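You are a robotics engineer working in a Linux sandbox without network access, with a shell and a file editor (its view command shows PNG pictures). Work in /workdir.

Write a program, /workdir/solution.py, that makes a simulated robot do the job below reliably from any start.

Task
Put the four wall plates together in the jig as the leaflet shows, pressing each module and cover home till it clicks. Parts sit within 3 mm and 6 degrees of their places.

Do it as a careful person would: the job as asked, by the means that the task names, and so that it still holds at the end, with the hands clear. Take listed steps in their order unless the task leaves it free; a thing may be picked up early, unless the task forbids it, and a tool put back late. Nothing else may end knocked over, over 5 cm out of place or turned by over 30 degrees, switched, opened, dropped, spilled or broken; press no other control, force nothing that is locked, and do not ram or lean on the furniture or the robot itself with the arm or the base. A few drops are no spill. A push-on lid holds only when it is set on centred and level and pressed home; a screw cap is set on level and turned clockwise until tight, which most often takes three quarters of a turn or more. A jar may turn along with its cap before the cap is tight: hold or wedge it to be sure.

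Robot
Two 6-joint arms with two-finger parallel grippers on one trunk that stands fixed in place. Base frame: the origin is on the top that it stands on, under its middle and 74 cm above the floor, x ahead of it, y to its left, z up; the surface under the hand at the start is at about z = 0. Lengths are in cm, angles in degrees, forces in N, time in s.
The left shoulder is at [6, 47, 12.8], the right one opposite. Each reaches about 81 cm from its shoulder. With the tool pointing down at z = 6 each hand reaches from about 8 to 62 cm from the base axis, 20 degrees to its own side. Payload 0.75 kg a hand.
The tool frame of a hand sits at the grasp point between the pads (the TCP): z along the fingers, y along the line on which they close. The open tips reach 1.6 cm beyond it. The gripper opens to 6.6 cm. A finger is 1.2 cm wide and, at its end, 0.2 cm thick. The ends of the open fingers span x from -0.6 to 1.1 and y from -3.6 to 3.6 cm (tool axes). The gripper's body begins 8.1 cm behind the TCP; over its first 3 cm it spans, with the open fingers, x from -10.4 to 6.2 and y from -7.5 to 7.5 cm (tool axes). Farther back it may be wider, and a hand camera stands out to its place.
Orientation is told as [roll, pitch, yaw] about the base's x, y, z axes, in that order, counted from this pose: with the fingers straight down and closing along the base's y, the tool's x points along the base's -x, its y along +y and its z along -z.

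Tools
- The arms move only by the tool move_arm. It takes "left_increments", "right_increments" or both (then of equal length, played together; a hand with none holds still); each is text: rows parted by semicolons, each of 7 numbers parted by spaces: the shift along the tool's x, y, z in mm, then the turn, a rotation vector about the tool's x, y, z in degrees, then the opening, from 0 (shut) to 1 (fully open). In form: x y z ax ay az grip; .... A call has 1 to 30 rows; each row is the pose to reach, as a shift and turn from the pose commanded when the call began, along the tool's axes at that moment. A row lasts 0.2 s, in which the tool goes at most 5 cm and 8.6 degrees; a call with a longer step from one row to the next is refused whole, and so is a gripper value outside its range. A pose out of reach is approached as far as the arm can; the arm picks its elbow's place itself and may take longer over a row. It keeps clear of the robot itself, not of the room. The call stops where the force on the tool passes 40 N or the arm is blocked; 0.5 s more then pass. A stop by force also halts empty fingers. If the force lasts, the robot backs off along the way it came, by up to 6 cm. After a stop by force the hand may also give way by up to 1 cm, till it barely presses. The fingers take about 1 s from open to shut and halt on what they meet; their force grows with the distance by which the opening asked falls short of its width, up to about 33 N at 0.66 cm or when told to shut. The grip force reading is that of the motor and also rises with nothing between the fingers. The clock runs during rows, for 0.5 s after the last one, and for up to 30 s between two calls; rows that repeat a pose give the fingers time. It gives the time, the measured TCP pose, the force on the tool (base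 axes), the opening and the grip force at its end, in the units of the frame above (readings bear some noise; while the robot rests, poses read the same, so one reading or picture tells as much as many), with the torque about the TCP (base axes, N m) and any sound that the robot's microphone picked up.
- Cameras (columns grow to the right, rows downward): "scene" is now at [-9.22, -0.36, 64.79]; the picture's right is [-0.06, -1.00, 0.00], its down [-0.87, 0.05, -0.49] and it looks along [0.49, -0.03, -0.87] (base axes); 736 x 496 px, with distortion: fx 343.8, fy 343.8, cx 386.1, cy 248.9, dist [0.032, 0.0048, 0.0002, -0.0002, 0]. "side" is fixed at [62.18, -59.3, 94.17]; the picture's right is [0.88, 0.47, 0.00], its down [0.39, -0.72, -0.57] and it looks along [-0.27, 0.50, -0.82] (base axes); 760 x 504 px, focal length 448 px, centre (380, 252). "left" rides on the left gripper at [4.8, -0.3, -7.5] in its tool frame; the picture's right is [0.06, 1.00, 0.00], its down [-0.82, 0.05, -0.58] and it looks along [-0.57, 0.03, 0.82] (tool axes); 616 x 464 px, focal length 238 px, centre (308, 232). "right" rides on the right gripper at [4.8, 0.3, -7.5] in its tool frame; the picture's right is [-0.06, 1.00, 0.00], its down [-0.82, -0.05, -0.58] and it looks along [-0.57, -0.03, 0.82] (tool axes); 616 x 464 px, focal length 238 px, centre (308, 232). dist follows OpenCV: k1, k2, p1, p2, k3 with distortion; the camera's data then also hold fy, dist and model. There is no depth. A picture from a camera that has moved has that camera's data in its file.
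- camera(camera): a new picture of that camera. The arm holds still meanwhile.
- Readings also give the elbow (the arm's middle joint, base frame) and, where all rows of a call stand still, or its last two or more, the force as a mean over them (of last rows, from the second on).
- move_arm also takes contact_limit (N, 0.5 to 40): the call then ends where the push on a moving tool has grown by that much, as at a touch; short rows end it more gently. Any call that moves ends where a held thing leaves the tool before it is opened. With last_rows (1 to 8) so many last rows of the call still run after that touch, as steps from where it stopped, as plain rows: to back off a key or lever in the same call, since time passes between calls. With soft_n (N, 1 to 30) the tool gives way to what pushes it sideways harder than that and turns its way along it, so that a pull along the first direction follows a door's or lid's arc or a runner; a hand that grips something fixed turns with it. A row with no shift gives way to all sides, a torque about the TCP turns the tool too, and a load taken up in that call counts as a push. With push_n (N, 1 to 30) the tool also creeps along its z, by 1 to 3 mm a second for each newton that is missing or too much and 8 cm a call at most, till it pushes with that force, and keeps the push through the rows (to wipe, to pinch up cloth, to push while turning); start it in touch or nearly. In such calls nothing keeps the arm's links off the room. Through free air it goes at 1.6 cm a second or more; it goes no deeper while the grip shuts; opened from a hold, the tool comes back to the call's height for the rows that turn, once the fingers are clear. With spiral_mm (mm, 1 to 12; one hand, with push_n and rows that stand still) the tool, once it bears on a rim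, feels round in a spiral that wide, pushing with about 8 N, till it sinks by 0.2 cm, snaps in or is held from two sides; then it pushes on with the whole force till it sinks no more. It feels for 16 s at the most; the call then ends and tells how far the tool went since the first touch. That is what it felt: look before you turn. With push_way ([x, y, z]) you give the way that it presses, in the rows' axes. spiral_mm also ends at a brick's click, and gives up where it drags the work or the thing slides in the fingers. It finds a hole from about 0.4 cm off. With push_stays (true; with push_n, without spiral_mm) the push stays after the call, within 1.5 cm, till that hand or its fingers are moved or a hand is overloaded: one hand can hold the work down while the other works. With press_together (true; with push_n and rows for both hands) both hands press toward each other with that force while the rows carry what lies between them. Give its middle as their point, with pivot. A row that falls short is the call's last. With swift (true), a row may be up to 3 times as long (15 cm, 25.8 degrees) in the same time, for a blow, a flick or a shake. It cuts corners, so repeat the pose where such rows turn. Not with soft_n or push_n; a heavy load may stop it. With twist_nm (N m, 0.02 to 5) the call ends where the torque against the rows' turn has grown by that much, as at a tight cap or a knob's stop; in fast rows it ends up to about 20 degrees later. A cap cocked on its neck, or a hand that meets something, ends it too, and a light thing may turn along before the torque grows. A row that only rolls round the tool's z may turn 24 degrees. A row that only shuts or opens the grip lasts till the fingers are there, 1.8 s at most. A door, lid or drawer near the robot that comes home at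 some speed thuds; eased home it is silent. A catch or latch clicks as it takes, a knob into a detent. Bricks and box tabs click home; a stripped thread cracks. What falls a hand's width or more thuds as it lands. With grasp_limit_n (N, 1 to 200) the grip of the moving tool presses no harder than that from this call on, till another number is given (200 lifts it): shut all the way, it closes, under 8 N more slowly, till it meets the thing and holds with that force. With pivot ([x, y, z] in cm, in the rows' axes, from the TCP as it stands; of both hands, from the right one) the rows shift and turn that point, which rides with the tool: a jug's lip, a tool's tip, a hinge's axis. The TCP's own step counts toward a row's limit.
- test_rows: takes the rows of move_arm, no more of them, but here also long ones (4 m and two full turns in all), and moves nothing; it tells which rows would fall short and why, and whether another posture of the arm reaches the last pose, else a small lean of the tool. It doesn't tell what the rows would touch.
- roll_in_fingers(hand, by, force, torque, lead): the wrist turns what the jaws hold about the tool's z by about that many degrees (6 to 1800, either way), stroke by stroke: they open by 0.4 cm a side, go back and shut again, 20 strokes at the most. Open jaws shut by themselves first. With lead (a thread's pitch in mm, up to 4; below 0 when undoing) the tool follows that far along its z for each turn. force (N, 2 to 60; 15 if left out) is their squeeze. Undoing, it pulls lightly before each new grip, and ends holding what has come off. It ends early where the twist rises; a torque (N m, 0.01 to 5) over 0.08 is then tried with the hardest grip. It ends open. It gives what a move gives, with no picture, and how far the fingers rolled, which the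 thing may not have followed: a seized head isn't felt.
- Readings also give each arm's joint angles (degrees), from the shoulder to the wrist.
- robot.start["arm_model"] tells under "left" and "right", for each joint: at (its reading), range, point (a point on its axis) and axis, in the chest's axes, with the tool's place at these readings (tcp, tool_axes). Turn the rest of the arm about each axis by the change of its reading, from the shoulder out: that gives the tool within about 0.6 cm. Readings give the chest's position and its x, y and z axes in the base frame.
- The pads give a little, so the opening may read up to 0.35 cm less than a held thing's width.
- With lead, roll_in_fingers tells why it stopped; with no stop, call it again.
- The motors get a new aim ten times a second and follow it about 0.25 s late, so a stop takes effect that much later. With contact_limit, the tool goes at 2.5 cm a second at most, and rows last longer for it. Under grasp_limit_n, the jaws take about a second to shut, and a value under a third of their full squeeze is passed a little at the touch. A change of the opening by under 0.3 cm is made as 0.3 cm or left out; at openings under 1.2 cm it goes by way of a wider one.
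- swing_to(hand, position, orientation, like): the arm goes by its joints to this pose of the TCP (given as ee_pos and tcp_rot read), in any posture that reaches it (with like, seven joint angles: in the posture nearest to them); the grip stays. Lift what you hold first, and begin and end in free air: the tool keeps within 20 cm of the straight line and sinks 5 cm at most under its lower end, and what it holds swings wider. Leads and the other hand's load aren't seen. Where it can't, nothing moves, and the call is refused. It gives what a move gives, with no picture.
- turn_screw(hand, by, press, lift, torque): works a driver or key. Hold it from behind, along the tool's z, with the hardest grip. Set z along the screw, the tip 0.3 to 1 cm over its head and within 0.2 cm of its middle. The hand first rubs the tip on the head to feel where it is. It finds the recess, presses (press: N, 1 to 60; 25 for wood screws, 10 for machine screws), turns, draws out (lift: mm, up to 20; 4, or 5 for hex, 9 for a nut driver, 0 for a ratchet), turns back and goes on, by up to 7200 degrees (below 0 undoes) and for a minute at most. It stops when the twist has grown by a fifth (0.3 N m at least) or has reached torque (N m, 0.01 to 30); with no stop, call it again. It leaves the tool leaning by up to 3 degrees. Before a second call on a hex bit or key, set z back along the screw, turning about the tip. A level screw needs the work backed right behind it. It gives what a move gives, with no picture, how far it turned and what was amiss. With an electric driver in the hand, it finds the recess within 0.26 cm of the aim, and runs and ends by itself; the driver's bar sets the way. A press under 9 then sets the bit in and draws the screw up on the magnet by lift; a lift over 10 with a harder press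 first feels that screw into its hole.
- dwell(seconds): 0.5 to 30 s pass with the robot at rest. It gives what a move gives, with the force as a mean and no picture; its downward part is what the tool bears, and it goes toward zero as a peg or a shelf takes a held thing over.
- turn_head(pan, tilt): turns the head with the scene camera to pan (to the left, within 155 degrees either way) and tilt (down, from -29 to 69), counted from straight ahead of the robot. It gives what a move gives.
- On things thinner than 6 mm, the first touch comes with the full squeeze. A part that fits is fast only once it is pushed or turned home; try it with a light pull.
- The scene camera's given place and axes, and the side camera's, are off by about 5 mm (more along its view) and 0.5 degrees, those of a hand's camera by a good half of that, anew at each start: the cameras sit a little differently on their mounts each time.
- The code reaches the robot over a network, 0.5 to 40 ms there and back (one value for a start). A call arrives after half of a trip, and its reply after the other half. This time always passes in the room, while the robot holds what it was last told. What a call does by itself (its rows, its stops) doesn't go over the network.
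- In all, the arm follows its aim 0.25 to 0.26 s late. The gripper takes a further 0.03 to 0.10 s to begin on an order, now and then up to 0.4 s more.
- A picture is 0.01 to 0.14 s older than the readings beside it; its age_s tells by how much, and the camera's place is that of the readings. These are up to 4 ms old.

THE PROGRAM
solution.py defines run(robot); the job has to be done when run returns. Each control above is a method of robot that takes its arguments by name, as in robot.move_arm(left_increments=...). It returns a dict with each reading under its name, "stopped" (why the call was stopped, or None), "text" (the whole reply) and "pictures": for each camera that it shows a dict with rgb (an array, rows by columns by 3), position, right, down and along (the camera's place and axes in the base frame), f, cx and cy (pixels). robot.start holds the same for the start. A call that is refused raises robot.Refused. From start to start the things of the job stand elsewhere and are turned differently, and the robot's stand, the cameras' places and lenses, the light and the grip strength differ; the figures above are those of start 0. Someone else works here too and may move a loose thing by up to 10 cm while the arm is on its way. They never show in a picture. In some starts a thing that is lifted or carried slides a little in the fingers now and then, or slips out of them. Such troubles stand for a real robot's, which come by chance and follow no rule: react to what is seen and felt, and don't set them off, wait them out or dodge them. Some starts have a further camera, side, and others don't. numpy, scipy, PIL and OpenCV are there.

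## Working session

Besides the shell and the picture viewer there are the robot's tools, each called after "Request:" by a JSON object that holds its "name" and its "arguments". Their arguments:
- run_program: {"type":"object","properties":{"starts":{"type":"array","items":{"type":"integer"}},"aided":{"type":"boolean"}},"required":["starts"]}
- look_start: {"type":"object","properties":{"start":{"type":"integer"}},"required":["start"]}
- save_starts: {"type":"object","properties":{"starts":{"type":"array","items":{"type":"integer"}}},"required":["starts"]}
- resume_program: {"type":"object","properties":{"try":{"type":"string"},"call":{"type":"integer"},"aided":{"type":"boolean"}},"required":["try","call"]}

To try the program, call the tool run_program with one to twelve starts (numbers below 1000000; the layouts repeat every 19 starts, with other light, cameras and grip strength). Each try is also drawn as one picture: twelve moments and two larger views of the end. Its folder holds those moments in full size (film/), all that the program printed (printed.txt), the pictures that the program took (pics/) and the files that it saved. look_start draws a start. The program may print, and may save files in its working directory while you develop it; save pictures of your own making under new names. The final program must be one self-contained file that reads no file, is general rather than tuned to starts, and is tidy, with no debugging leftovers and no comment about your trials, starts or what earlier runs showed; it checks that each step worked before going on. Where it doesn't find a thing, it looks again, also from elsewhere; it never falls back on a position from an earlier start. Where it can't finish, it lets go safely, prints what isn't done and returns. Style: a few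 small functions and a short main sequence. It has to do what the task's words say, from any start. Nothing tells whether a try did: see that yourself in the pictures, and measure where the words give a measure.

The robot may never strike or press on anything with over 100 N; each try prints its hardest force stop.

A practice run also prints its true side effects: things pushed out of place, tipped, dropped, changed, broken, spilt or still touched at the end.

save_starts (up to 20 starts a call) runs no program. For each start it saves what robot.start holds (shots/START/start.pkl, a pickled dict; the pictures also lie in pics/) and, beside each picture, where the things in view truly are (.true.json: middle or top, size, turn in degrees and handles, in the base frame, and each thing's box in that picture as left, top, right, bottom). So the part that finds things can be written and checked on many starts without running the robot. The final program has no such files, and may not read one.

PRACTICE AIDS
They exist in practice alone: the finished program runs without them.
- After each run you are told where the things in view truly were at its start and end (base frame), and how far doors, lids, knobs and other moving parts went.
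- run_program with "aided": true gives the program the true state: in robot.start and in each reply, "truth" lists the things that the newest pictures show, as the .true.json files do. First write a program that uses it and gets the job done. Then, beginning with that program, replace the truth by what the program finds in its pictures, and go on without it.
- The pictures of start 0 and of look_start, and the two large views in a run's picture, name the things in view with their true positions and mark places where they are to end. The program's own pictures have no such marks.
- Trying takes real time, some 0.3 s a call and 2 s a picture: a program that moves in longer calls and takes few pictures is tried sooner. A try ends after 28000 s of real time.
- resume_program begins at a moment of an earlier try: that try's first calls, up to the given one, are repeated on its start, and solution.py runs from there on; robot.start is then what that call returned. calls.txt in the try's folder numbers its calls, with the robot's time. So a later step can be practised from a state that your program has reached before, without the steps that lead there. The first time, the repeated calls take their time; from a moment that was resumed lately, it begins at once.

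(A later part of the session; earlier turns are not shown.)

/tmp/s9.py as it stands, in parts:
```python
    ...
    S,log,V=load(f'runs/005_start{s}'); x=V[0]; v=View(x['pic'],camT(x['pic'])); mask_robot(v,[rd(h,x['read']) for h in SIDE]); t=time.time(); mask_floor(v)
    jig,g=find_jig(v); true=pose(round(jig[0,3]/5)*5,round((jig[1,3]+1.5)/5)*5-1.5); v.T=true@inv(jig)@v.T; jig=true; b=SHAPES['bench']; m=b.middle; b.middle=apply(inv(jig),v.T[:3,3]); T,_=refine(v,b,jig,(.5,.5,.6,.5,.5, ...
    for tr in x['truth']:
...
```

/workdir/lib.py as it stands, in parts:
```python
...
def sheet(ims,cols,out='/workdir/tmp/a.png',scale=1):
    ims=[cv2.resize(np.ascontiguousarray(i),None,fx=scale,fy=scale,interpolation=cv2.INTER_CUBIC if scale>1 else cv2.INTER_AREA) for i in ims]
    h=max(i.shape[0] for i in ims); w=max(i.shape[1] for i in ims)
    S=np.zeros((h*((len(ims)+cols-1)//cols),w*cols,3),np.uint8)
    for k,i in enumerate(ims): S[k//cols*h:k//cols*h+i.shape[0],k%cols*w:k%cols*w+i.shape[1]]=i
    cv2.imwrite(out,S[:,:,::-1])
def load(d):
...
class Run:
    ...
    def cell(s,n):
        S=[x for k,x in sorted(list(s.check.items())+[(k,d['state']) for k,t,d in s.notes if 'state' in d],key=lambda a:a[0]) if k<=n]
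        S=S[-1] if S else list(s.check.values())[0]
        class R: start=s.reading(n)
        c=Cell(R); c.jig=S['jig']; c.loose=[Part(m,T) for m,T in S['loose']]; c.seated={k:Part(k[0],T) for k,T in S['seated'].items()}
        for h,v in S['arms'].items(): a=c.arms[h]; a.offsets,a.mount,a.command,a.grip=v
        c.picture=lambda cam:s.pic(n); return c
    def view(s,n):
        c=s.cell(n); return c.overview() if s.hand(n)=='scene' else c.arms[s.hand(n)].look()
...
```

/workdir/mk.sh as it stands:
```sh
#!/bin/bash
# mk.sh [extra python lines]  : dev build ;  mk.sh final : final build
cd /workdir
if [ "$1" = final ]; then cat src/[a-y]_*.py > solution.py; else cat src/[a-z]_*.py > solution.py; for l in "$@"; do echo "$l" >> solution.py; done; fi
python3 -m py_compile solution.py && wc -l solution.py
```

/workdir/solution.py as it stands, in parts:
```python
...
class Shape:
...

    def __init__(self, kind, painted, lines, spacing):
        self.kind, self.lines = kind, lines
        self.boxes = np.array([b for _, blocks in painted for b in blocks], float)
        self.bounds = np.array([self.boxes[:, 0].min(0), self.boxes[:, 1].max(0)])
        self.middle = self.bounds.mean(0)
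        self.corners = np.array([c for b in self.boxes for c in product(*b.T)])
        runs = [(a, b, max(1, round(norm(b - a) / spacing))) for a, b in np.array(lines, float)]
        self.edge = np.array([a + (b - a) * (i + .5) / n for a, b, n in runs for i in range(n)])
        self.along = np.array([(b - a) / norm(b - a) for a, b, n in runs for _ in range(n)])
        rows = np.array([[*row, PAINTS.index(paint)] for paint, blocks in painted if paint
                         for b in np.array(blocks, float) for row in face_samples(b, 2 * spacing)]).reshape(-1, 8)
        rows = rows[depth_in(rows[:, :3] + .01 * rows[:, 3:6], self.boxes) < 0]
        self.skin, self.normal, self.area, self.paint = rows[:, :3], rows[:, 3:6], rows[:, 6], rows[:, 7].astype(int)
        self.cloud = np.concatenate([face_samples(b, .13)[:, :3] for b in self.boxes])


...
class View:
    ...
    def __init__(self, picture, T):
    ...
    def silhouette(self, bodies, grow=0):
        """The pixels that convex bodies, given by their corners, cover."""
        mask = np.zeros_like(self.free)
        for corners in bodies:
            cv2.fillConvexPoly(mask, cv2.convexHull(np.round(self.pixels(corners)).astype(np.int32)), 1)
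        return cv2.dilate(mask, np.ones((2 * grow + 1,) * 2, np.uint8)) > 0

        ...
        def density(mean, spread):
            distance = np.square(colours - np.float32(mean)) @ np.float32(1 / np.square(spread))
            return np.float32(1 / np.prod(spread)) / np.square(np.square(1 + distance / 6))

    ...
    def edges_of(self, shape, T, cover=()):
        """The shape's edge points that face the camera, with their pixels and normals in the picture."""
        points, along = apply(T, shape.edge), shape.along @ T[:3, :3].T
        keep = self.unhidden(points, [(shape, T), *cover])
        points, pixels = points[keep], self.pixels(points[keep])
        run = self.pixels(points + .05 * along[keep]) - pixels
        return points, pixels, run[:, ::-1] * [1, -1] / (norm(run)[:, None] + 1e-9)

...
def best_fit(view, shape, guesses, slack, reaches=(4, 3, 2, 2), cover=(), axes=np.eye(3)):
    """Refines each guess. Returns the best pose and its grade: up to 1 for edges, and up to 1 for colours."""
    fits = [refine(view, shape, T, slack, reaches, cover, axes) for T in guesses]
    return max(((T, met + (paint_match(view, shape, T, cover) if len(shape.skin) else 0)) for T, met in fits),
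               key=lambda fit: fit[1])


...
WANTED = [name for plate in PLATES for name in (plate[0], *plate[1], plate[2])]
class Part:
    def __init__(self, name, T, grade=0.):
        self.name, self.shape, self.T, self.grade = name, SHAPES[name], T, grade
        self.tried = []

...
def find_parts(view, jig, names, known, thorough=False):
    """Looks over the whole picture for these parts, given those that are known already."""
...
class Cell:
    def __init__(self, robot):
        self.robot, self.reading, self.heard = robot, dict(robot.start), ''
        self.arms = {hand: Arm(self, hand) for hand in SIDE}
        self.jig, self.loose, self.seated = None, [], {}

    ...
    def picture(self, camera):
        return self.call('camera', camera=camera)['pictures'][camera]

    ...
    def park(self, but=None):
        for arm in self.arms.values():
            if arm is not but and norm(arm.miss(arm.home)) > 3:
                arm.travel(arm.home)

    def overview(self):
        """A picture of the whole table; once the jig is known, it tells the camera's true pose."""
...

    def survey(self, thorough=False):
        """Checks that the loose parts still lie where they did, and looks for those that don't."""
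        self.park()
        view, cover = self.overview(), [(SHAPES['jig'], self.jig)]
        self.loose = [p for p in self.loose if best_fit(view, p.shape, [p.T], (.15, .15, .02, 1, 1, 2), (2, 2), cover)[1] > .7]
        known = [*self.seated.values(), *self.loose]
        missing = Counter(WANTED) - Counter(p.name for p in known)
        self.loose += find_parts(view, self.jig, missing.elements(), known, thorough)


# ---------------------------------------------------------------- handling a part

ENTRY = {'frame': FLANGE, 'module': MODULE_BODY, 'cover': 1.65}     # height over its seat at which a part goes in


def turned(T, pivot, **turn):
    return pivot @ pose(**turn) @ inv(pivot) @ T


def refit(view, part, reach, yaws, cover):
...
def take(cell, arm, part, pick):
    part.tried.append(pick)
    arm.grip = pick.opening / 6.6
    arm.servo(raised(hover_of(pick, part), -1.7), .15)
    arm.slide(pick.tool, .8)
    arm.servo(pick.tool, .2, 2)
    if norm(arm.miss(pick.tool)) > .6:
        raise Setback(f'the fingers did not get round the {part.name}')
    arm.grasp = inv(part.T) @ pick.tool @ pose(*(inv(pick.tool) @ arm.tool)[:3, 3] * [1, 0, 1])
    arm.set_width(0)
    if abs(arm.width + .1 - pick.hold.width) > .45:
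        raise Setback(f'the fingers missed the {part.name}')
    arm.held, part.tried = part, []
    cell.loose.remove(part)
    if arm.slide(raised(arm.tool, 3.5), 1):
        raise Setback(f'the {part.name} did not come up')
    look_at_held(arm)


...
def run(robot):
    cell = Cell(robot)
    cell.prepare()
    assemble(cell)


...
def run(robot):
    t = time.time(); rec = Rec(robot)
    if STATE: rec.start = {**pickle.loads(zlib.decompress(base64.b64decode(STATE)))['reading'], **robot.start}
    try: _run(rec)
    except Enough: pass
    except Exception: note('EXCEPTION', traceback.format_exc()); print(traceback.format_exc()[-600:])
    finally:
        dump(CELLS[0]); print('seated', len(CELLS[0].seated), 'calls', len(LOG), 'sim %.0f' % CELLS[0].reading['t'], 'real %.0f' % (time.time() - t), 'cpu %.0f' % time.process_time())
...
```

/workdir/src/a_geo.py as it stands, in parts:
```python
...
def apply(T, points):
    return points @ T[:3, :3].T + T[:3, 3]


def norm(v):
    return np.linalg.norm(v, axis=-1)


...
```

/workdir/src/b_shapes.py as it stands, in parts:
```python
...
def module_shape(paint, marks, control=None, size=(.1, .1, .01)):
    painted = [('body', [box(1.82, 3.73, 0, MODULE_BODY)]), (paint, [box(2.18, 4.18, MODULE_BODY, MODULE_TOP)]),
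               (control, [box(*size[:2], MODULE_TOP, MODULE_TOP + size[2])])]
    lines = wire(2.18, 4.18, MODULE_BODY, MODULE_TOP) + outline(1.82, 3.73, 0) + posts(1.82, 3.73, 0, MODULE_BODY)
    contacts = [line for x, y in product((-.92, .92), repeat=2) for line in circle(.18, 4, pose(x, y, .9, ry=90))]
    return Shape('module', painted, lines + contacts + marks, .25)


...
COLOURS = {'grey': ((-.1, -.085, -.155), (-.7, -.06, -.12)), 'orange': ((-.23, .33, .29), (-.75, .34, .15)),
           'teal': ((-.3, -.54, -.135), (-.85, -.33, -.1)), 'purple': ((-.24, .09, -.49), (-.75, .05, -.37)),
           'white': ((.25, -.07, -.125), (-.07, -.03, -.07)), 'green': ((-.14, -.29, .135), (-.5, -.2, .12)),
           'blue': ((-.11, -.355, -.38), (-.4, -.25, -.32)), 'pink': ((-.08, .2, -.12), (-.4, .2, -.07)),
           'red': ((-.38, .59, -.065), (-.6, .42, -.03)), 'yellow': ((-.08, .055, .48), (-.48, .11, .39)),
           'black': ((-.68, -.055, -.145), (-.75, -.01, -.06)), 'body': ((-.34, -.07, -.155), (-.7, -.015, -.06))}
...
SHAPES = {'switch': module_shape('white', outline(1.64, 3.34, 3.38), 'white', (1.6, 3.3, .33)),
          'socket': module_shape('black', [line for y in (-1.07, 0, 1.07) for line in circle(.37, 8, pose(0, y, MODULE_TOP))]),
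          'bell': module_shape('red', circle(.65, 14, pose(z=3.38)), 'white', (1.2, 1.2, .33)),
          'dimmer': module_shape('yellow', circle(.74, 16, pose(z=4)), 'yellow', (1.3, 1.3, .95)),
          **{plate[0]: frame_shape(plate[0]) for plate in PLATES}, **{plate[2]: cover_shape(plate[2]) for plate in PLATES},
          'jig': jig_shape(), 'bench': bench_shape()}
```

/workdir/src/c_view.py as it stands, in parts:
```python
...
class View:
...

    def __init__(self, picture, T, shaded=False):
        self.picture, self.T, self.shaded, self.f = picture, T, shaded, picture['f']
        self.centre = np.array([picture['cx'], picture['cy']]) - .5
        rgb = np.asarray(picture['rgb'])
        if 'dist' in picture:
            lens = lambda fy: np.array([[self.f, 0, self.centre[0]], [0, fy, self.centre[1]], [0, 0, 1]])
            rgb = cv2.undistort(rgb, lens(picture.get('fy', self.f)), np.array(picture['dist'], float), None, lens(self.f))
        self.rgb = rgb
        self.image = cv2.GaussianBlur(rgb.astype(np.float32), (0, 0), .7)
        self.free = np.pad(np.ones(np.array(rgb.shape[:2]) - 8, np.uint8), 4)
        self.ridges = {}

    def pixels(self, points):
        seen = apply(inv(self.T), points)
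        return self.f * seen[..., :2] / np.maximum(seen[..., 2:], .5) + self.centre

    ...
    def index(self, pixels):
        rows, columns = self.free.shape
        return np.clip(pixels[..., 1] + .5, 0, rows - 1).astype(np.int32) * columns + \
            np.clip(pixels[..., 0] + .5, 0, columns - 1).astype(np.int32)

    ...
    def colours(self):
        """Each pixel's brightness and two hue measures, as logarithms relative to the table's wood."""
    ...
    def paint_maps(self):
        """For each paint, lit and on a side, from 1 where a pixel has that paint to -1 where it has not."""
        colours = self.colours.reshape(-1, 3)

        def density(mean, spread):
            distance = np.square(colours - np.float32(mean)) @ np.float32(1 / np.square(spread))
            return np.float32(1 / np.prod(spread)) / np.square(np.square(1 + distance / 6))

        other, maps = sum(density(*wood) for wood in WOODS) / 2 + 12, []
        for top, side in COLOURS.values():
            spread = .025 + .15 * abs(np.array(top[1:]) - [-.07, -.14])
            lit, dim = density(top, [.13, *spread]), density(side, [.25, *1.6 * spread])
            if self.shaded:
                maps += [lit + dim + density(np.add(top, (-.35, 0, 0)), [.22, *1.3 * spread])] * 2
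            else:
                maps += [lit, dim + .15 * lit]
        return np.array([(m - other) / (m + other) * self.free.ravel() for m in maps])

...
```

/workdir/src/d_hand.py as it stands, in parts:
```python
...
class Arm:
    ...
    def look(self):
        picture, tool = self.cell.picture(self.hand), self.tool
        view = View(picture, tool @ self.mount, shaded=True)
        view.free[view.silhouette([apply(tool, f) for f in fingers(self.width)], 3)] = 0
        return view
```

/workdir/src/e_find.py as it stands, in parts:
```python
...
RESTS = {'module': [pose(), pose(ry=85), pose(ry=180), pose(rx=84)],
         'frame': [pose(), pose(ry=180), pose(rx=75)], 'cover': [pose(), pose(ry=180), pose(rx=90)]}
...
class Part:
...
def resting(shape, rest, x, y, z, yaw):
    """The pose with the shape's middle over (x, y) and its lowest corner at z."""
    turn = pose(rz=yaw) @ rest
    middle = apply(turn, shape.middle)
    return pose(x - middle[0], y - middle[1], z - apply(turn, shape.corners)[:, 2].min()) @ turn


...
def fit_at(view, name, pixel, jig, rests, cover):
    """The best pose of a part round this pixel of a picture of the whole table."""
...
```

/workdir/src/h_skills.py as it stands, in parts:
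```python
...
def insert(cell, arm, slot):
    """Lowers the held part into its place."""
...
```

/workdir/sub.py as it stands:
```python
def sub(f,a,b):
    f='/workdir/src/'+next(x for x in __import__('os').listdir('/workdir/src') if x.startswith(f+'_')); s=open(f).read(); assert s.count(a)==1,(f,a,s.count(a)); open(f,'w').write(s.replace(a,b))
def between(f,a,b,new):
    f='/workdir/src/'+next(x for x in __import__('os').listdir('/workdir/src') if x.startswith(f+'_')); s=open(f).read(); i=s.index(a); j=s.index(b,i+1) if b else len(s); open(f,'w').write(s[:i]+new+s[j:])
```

View /workdir/tmp/a.png

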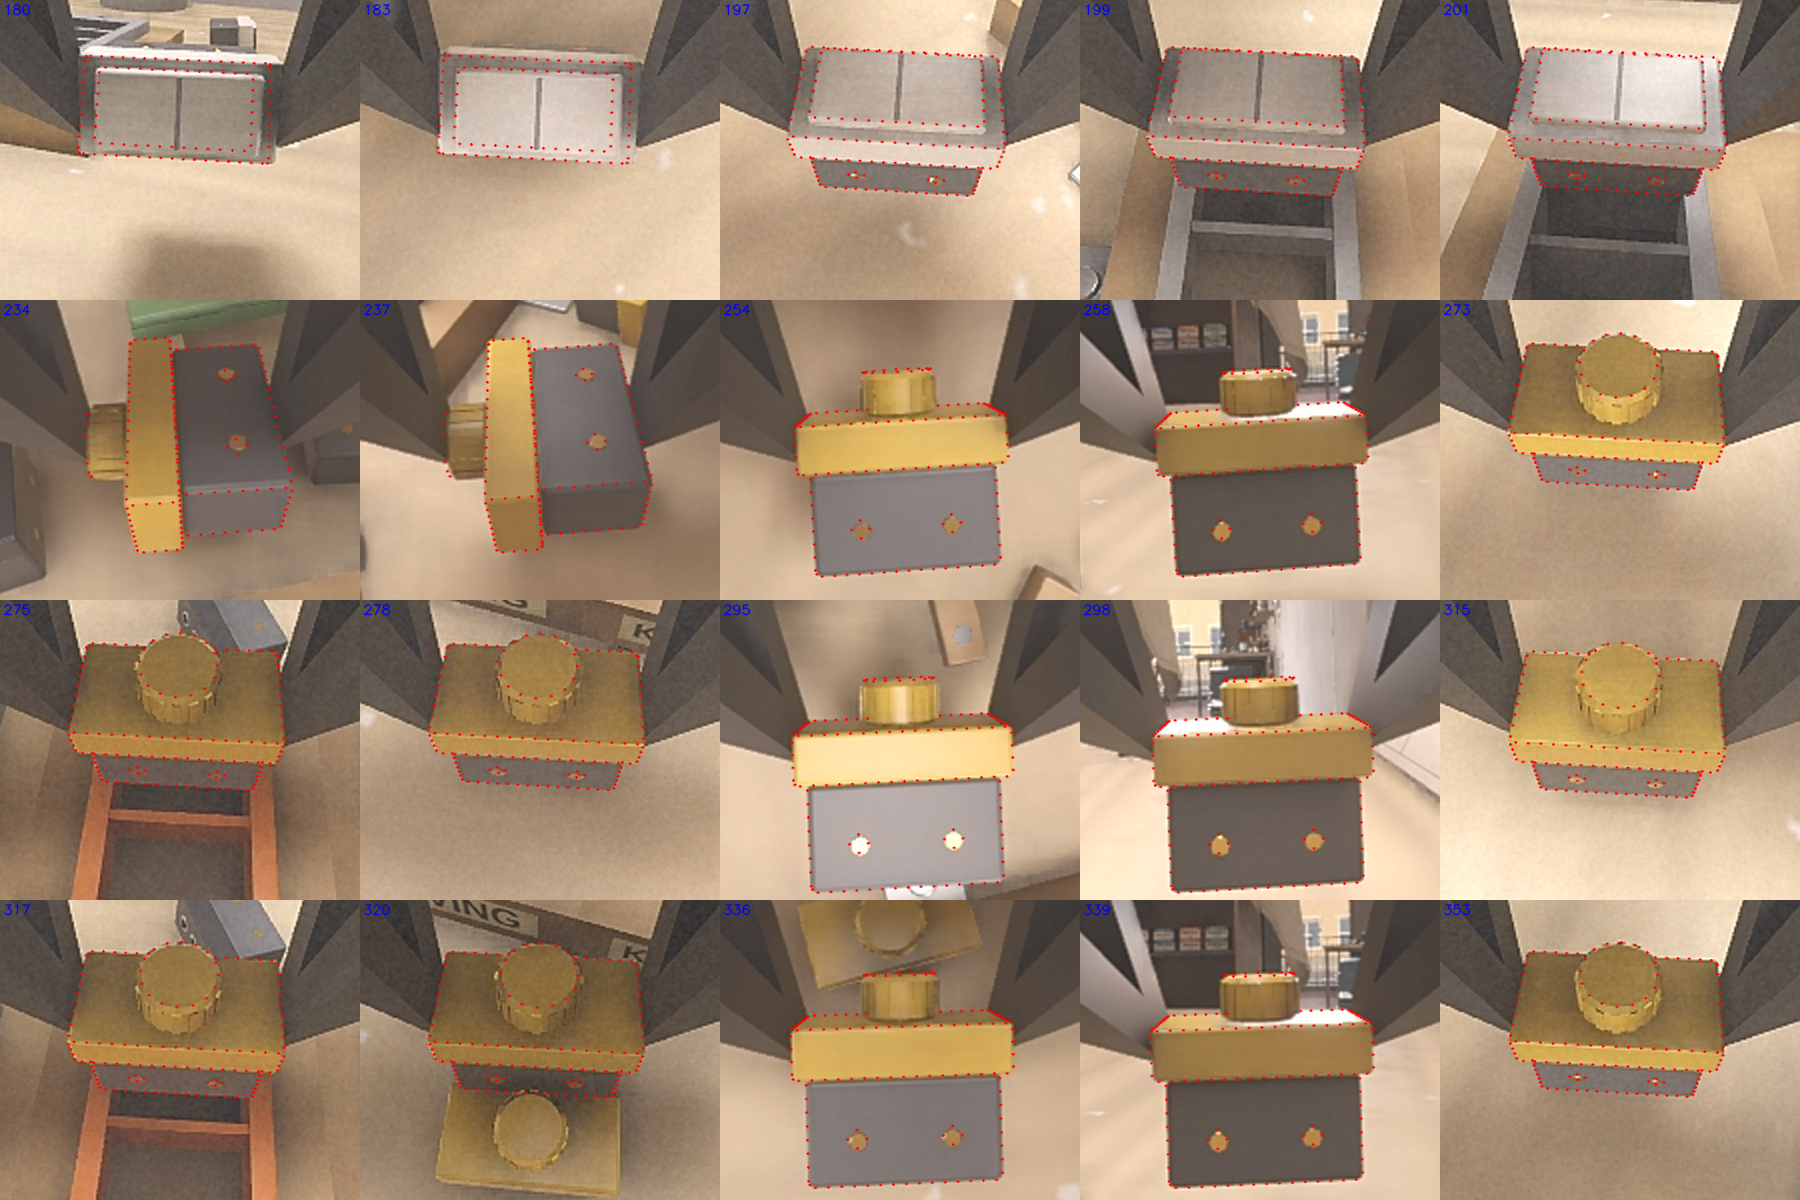

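View /workdir/tmp/b.png

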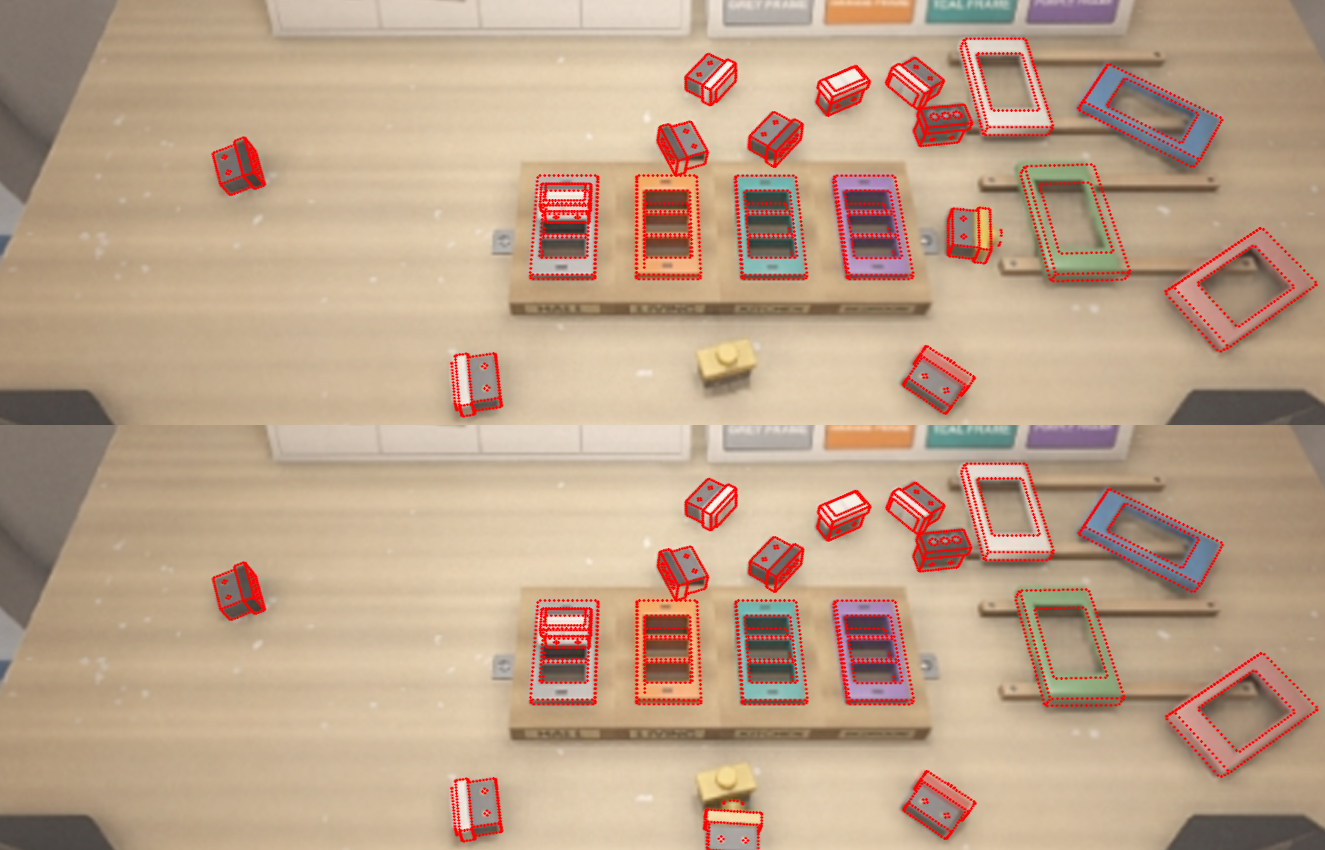

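```bash
cd /workdir; python3 - <<'EOF'
import sys; sys.path.insert(0,'/workdir')
from lib import *
R=Run('007_1902'); v=R.view(284); T=resting(SHAPES['dimmer'],np.eye(4),17.8,-6.6,0,15); P=Part('dimmer',T)
print(fit_at(v,'dimmer',v.pixels(P.middle),R.cell(284).jig,RESTS['module'][:1],[]).grade)
u=v.pixels(apply(T,np.array([[0,0,4],[0,1.4,3],[0,-1.4,3]]))); print(v.colours.reshape(-1,3)[v.index(u)])
for x,y in((30,-2.3+4.3),(24,-6),(24,5),(36,-10)): print('jig',v.colours.reshape(-1,3)[v.index(v.pixels(np.array([x,y,2.4])))])
c=R.cell(284)
for p in c.seated.values(): print(p.name,v.colours.reshape(-1,3)[v.index(v.pixels(apply(p.T,np.array([-4.2,1.5,2]))))],COLOURS.get(p.name,[0])[0])
w=R.view(327); d=cv2.GaussianBlur(norm((w.colours-v.colours)*[1,2,2]),(0,0),1); print(np.percentile(d,[50,90,99]))
x=R.view(39); d2=cv2.GaussianBlur(norm((x.colours-v.colours)*[1,2,2]),(0,0),1)
sheet([np.clip(a*600,0,255).astype(np.uint8)[...,None].repeat(3,2) for a in(d,d2)],2)
EOF
```

```text
0.4569802999966217
[[0.07 0.02 0.23]
 [0.04 0.02 0.22]
 [0.   0.02 0.24]]
jig [-0.17  0.07  0.11]
jig [-0.1   0.06  0.1 ]
jig [-0.25  0.07  0.1 ]
jig [-0.13  0.07  0.1 ]
grey [-0.03 -0.09 -0.16] (-0.1, -0.085, -0.155)
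orange [-0.17  0.29  0.3 ] (-0.23, 0.33, 0.29)
teal [-0.16 -0.52 -0.15] (-0.3, -0.54, -0.135)
purple [-0.05  0.07 -0.46] (-0.24, 0.09, -0.49)
switch [-1.13 -0.03 -0.09] 0
[0.01 0.02 0.05]
```

View /workdir/tmp/a.png

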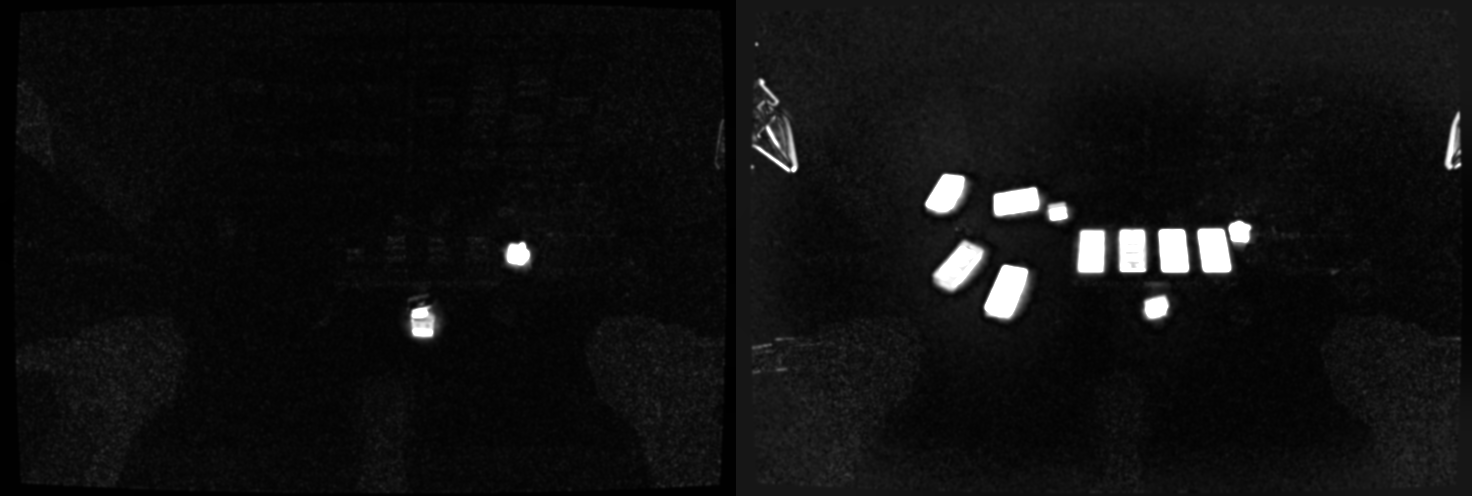

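```bash
cd /workdir; sed -n '1,3p;38,44p' runs/007_start1902/calls.txt | cut -c1-150; wc -l runs/007_start1902/calls.txt; tail -2 runs/007_start1902/calls.txt | cut -c1-150; python3 - <<'EOF'
from sub import *
sub('c','''    def __init__(self, picture, T, shaded=False):
        self.picture, self.T, self.shaded, self.f = picture, T, shaded, picture['f']''','''    def __init__(self, picture, T, near=False):
        self.picture, self.T, self.near, self.f = picture, T, near, picture['f']''')
sub('d','shaded=True','near=True')
sub('c','''            lit, dim = density(top, [.13, *spread]), density(side, [.25, *1.6 * spread])
            if self.shaded:
''','''            glare = density(.6 * np.array(top) + .4 * np.array(COLOURS['white'][0]), [.13, *.7 * spread])
            lit, dim = density(top, [.13, *spread]) + .25 * glare, density(side, [.25, *1.6 * spread])
            if self.near:       # the hand throws its shadow
''')
sub('c','''        points, along = apply(T, shape.edge), shape.along @ T[:3, :3].T
''','''        count = None if self.near else shape.coarse
        points, along = apply(T, shape.edge[:count]), shape.along[:count] @ T[:3, :3].T
''')
sub('b','''    def __init__(self, kind, painted, lines, spacing):''','''    def __init__(self, kind, painted, lines, spacing, marks=()):''')
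sub('b','''for a, b in np.array(lines, float)]
''','''for a, b in np.array([*lines, *marks], float)]
        self.coarse = sum(n for _, _, n in runs[:len(lines)])
''')
sub('b',"lines + contacts + marks, .25)","lines, .25, contacts + marks)")
between('g','    def survey(',None,'''    def survey(self, thorough=False):
        """Checks that the loose parts still lie where they did, and looks for those that don't."""
        self.park()
        view, cover = self.overview(), [(SHAPES['jig'], self.jig)]
        before, self.colours = view.colours if self.colours is None else self.colours, view.colours
        changed = cv2.GaussianBlur(norm((view.colours - before) * [1, 2, 2]), (0, 0), 1) > .17
        view.paint_maps += .3 * changed.ravel()

        def is_there(part):
            still = changed[view.silhouette(apply(part.T, part.shape.corners).reshape(-1, 8, 3))].mean() < .15
            return (still and part.surveyed) or best_fit(view, part.shape, [part.T], (.15, .15, .02, 1, 1, 2), (2, 2), cover)[1] > 1

        self.loose = [part for part in self.loose if is_there(part)]
        known = [*self.seated.values(), *self.loose]
        missing = Counter(WANTED) - Counter(part.name for part in known)
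        self.loose += find_parts(view, self.jig, missing.elements(), known, thorough)
        for part in self.loose:
            part.surveyed = True
''')
sub('g',"self.jig, self.loose, self.seated = None, [], {}","self.jig, self.colours, self.loose, self.seated = None, None, [], {}")
sub('e',"self.tried = []","self.tried, self.surveyed = [], False")
sub('h',"arm.held, part.tried = part, []","arm.held, part.tried, part.surveyed = part, [], False")
EOF
cat > resume.py <<'EOF'
# resume.py RUN CALL [lines]: builds solution.py with the state of that checkpoint
import sys,pickle,base64,zlib,glob,subprocess
d=glob.glob('/workdir/runs/%s_*%s'%tuple(sys.argv[1].split('_')))[0]; notes,check=pickle.load(open(d+'/notes.pkl','rb'))
if len(sys.argv)<3: print([(n,t[6:]) for n,t,_ in notes if t.startswith('=====')]); sys.exit()
S=check[int(sys.argv[2])]
subprocess.run(['./mk.sh','STATE=%r'%base64.b64encode(zlib.compress(pickle.dumps(S)))]+sys.argv[3:])
EOF
python3 resume.py 007_1902; sed -i 's/m=b.middle; b.middle=apply(inv(jig),v.T\[:3,3\]); T,_=refine(v,b,jig,(.5,.5,.6,.5,.5,.5),(2,2,2)); v.T=jig@inv(T)@v.T; b.middle=m;/T,_=refine(v,b,jig,(.5,.5,.6,.5,.5,.5),(2,2,2),pivot=v.T[:3,3]); v.T=jig@inv(T)@v.T;/' /tmp/s9.py; python3 /tmp/s9.py
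```

```text
1 2.0 s swing_to
2 3.6 s swing_to
3 4.8 s turn_head
38 46.0 s swing_to
39 46.5 s camera
40 51.5 s test_rows
41 54.6 s move_arm
42 54.7 s camera
43 55.0 s test_rows
44 56.2 s move_arm
361 runs/007_start1902/calls.txt
360 501.7 s move_arm
361 502.9 s move_arm
[(38, "('grey', 0, 0)"), (62, "('orange', 1, 0)"), (83, "('teal', 2, 0)"), (125, "('purple', 3, 0)"), (167, "('switch', 0, 0)"), (216, "('dimmer', 1, 0)")]
1901 0.80 20 6.2s low [('bell', 1.35), ('dimmer', 1.41), ('switch', 1.49)] [('white', 0.9, 2)]
1902 0.78 20 6.4s low [('switch', 1.31), ('socket', 1.39), ('socket', 1.49)] [('blue', 1.2, 0)]
1903 0.82 20 6.0s low [('dimmer', 1.41), ('dimmer', 1.42), ('bell', 1.43)] []
1904 0.75 20 5.9s low [('dimmer', 1.39), ('bell', 1.46), ('socket', 1.48)] []
1905 0.78 20 6.1s low [('bell', 1.13), ('dimmer', 1.42), ('socket', 1.45)] [('white', 0.9, 1)]
1906 0.83 20 6.4s low [('white', 1.33), ('dimmer', 1.51), ('dimmer', 1.52)] []
1907 0.68 20 6.6s low [('bell', 1.06), ('dimmer', 1.07), ('switch', 1.4)] []
1908 0.74 19 5.6s low [('dimmer', 1.43), ('dimmer', 1.47), ('switch', 1.52)] [('bell', 'missing')]
1909 0.76 20 6.2s low [('bell', 1.5), ('dimmer', 1.57), ('dimmer', 1.62)] []
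1910 0.78 20 6.3s low [('socket', 1.41), ('dimmer', 1.57), ('bell', 1.59)] []
```

```bash
cd /workdir; ./mk.sh "LIMIT=7"
```

```text
1473 solution.py
```

Request:
{"name": "run_program", "arguments": {"starts": [1901,1903,1904,1905], "aided": true}}

```text
start 1901: the program ran to its end; ended at 501 s after 336 calls; force stops 0; side effects: none; picture: runs/008_start1901/film.png
truly, at the start (base frame, cm): grey module frame middle [20.1, 25.5, 1.0], turned -1.0 degrees; orange module frame middle [46.5, 23.5, 1.0], turned -92.0 degrees; teal module frame middle [31.5, 27.1, 1.0], turned -95.0 degrees; purple module frame middle [35.0, 37.4, 1.0], turned -10.0 degrees; white switch module middle [44.7, 8.7, 1.1], turned -147.0 degrees; red bell module middle [43.6, 2.1, 1.1], turned -26.0 degrees; white switch module middle [17.1, 8.2, 1.1], turned -169.0 degrees; white cover plate middle [41.8, -37.2, 1.8], turned -90.0 degrees; yellow dimmer module middle [45.0, -10.1, 1.1], turned -90.0 degrees; black socket module middle [38.6, -27.0, 1.1], turned 33.0 degrees; yellow dimmer module middle [25.5, -28.4, 1.1], turned -124.0 degrees; green cover plate middle [13.9, -26.3, 0.6], turned -94.0 degrees; black socket module middle [43.6, 15.5, 1.1], turned -4.0 degrees; white switch module middle [32.2, 16.2, 1.1], turned -137.0 degrees; black socket module middle [49.7, 41.3, 1.1], turned 17.0 degrees; blue cover plate middle [46.5, -45.7, 1.8], turned -90.0 degrees
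truly, at the end (base frame, cm): grey module frame middle [30.1, 6.2, 2.2], turned 90.0 degrees; orange module frame middle [30.1, -2.2, 2.2], turned 90.0 degrees; teal module frame middle [30.1, -10.7, 2.2], turned -90.0 degrees; purple module frame middle [29.9, -19.3, 2.2], turned 90.0 degrees; white switch module middle [44.7, 8.7, 1.1], turned -147.0 degrees; red bell module middle [43.6, 2.1, 1.1], turned -26.0 degrees; white switch module middle [17.1, 8.2, 1.1], turned -169.0 degrees; white cover plate middle [41.8, -37.2, 1.8], turned -90.0 degrees; yellow dimmer module middle [32.4, -2.1, 3.1], turned 90.0 degrees; black socket module middle [32.8, -10.6, 3.8], turned 90.0 degrees; yellow dimmer module middle [25.5, -28.4, 1.1], turned -124.0 degrees; green cover plate middle [13.9, -26.3, 0.6], turned -94.0 degrees; black socket module middle [43.6, 15.5, 1.1], turned -4.0 degrees; white switch module middle [32.4, 6.1, 2.8], turned -90.0 degrees; black socket module middle [49.7, 41.3, 1.1], turned 17.0 degrees; blue cover plate middle [46.5, -45.7, 1.8], turned -90.0 degrees
the teal is not where it was
seated 7 calls 336 sim 501 real 727 cpu 38

start 1903: the program ran to its end; ended at 855 s after 488 calls; force stops 0; side effects: none; picture: runs/008_start1903/film.png
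truly, at the start (base frame, cm): grey module frame middle [23.7, 51.9, 1.0], turned 150.0 degrees; orange module frame middle [41.1, 33.5, 1.0], turned -1.0 degrees; teal module frame middle [14.2, 30.1, 1.0], turned -7.0 degrees; purple module frame middle [47.2, 50.3, 1.0], turned -162.0 degrees; white switch module middle [48.6, 15.2, 1.1], turned -25.0 degrees; red bell module middle [30.4, -31.4, 1.1], turned -128.0 degrees; white switch module middle [47.1, 22.4, 1.1], turned 69.0 degrees; white cover plate middle [46.5, -26.5, 1.8], turned -90.0 degrees; yellow dimmer module middle [43.0, -2.9, 1.1], turned 105.0 degrees; black socket module middle [25.6, 40.0, 1.1], turned 25.0 degrees; yellow dimmer module middle [49.2, 1.8, 1.1], turned 3.0 degrees; green cover plate middle [17.8, -18.3, 0.6], turned 115.0 degrees; black socket module middle [39.2, 51.9, 1.1], turned -118.0 degrees; white switch module middle [32.4, 27.3, 1.1], turned -3.0 degrees; black socket module middle [25.5, 28.7, 1.1], turned 49.0 degrees; blue cover plate middle [39.1, -44.1, 1.2], turned 157.0 degrees
truly, at the end (base frame, cm): grey module frame middle [30.1, 16.2, 2.2], turned 90.0 degrees; orange module frame middle [30.1, 7.7, 2.2], turned -90.0 degrees; teal module frame middle [30.1, -0.8, 2.2], turned 90.0 degrees; purple module frame middle [30.1, -9.3, 2.2], turned 90.0 degrees; white switch module middle [48.6, 15.2, 1.1], turned -25.0 degrees; red bell module middle [30.4, -31.4, 1.1], turned -128.0 degrees; white switch module middle [47.1, 22.4, 1.1], turned 69.0 degrees; white cover plate middle [46.5, -26.5, 1.8], turned -90.0 degrees; yellow dimmer module middle [45.1, -11.3, 1.1], turned 158.0 degrees; black socket module middle [25.6, 40.0, 1.1], turned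 25.0 degrees; yellow dimmer module middle [32.4, 7.6, 3.1], turned 90.0 degrees; green cover plate middle [17.8, -18.3, 0.6], turned 115.0 degrees; black socket module middle [39.2, 51.9, 1.1], turned -118.0 degrees; white switch module middle [32.4, 27.3, 1.1], turned -3.0 degrees; black socket module middle [25.5, 28.7, 1.1], turned 49.0 degrees; blue cover plate middle [39.1, -44.1, 1.2], turned 157.0 degrees
the dimmer is not where it was
the dimmer looks different from each side
the dimmer looks different from each side
the dimmer looks different from each side
the dimmer looks different from each side
the dimmer looks different from each side
seated 7 calls 488 sim 855 real 1187 cpu 111

start 1904: the program ran to its end; ended at 146 s after 101 calls; force stops 0; side effects: plate frame is still touched; plate frame does not stay where it was left; picture: runs/008_start1904/film.png
truly, at the start (base frame, cm): grey module frame middle [29.3, 36.1, 1.0], turned 85.0 degrees; orange module frame middle [46.5, 18.2, 1.0], turned -155.0 degrees; teal module frame middle [29.3, 21.7, 1.0], turned 4.0 degrees; purple module frame middle [42.6, 32.9, 1.0], turned 149.0 degrees; white switch module middle [42.6, -11.6, 1.1], turned -158.0 degrees; red bell module middle [47.2, -26.2, 1.1], turned 2.0 degrees; white switch module middle [37.5, 12.8, 1.1], turned 90.0 degrees; white cover plate middle [46.5, -37.5, 1.8], turned -94.0 degrees; yellow dimmer module middle [36.1, -27.0, 1.1], turned -169.0 degrees; black socket module middle [40.4, 3.3, 1.1], turned 57.0 degrees; yellow dimmer module middle [41.7, -19.9, 1.1], turned 54.0 degrees; green cover plate middle [25.5, -35.2, 1.6], turned 109.0 degrees; black socket module middle [18.7, 7.1, 1.1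], turned 65.0 degrees; white switch module middle [19.2, 16.4, 1.1], turned -126.0 degrees; black socket module middle [36.7, 21.5, 1.1], turned 135.0 degrees; blue cover plate middle [46.2, -50.0, 1.8], turned 134.0 degrees
truly, at the end (base frame, cm): grey module frame middle [30.1, 6.3, 2.2], turned -90.0 degrees; orange module frame middle [30.0, -2.3, 2.2], turned -90.0 degrees; teal module frame middle [16.4, -13.3, 3.4], turned 154.0 degrees; purple module frame middle [42.6, 32.9, 1.0], turned 149.0 degrees; white switch module middle [42.6, -11.6, 1.1], turned -158.0 degrees; red bell module middle [47.2, -26.2, 1.1], turned 2.0 degrees; white switch module middle [37.5, 12.8, 1.1], turned 90.0 degrees; white cover plate middle [46.5, -37.5, 1.8], turned -94.0 degrees; yellow dimmer module middle [36.1, -27.0, 1.1], turned -169.0 degrees; black socket module middle [40.4, 3.3, 1.1], turned 57.0 degrees; yellow dimmer module middle [41.7, -19.9, 1.1], turned 54.0 degrees; green cover plate middle [25.5, -35.2, 1.6], turned 109.0 degrees; black socket module middle [18.7, 7.1, 1.1], turned 65.0 degrees; white switch module middle [19.2, 16.4, 1.1], turned -126.0 degrees; black socket module middle [36.7, 21.5, 1.1], turned 135.0 degrees; blue cover plate middle [46.2, -50.0, 1.8], turned 134.0 degrees
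it found no way there; nothing moved
ed(tool, 2.5))
    ~~~~~~~~~~^^^^^^^^^^^^^^^^^^^
  File "solution.py", line 1421, in g
    try: r = f(*a, **k)
             ~^^^^^^^^^
  File "solution.py", line 639, in travel
    self.swing(T)
    ~~~~~~~~~~^^^
  File "solution.py", line 1421, in g
    try: r = f(*a, **k)
             ~^^^^^^^^^
  File "solution.py", line 617, in swing
    reply = self.cell.call('swing_to', hand=self.hand, position=T[:3, 3].tolist(), orientation=turn.tolist(), like=like.tolist())
  File "solution.py", line 1047, in call
    raise Setback(str(refusal))
<run_path>.Setback: it found no way there; nothing moved

seated 2 calls 101 sim 146 real 207 cpu 17

start 1905: the program ran to its end; ended at 470 s after 319 calls; force stops 0; side effects: none; picture: runs/008_start1905/film.png
truly, at the start (base frame, cm): grey module frame middle [17.2, 31.3, 1.0], turned 30.0 degrees; orange module frame middle [40.9, 18.5, 1.0], turned -2.0 degrees; teal module frame middle [31.2, 16.9, 1.0], turned -2.0 degrees; purple module frame middle [39.8, 31.3, 1.0], turned 46.0 degrees; white switch module middle [40.2, -27.8, 1.1], turned 77.0 degrees; red bell module middle [42.1, -57.0, 1.1], turned -156.0 degrees; white switch module middle [28.3, 26.5, 1.1], turned 75.0 degrees; white cover plate middle [46.5, -36.5, 1.8], turned -90.0 degrees; yellow dimmer module middle [49.1, -24.6, 1.1], turned -42.0 degrees; black socket module middle [48.7, 6.5, 1.1], turned 8.0 degrees; yellow dimmer module middle [19.3, -30.6, 1.1], turned -140.0 degrees; green cover plate middle [34.8, -48.9, 1.2], turned -177.0 degrees; black socket module middle [16.3, 15.7, 1.1], turned 156.0 degrees; white switch module middle [48.4, -8.6, 1.1], turned 15.0 degrees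; black socket module middle [35.5, 40.9, 1.1], turned 172.0 degrees; blue cover plate middle [46.6, -44.4, 1.8], turned -88.0 degrees
truly, at the end (base frame, cm): grey module frame middle [30.1, 6.2, 2.2], turned 90.0 degrees; orange module frame middle [30.0, -2.2, 2.2], turned 90.0 degrees; teal module frame middle [30.1, -10.7, 2.2], turned -90.0 degrees; purple module frame middle [30.1, -19.3, 2.2], turned -90.0 degrees; white switch module middle [40.2, -27.8, 1.1], turned 77.0 degrees; red bell module middle [42.1, -57.0, 1.1], turned -156.0 degrees; white switch module middle [28.3, 26.5, 1.1], turned 75.0 degrees; white cover plate middle [46.5, -36.5, 1.8], turned -90.0 degrees; yellow dimmer module middle [32.3, -2.1, 3.1], turned 90.0 degrees; black socket module middle [48.7, 6.5, 1.1], turned 8.0 degrees; yellow dimmer module middle [19.3, -30.6, 1.1], turned -140.0 degrees; green cover plate middle [34.8, -48.9, 1.2], turned -177.0 degrees; black socket module middle [16.3, 15.7, 1.1], turned 156.0 degrees; white switch module middle [48.4, -8.6, 1.1], turned 15.0 degrees; black socket module middle [35.5, 40.9, 1.1], turned 172.0 degrees; blue cover plate middle [46.6, -44.4, 1.8], turned -88.0 degrees
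seated 7 calls 319 sim 470 real 657 cpu 33
```

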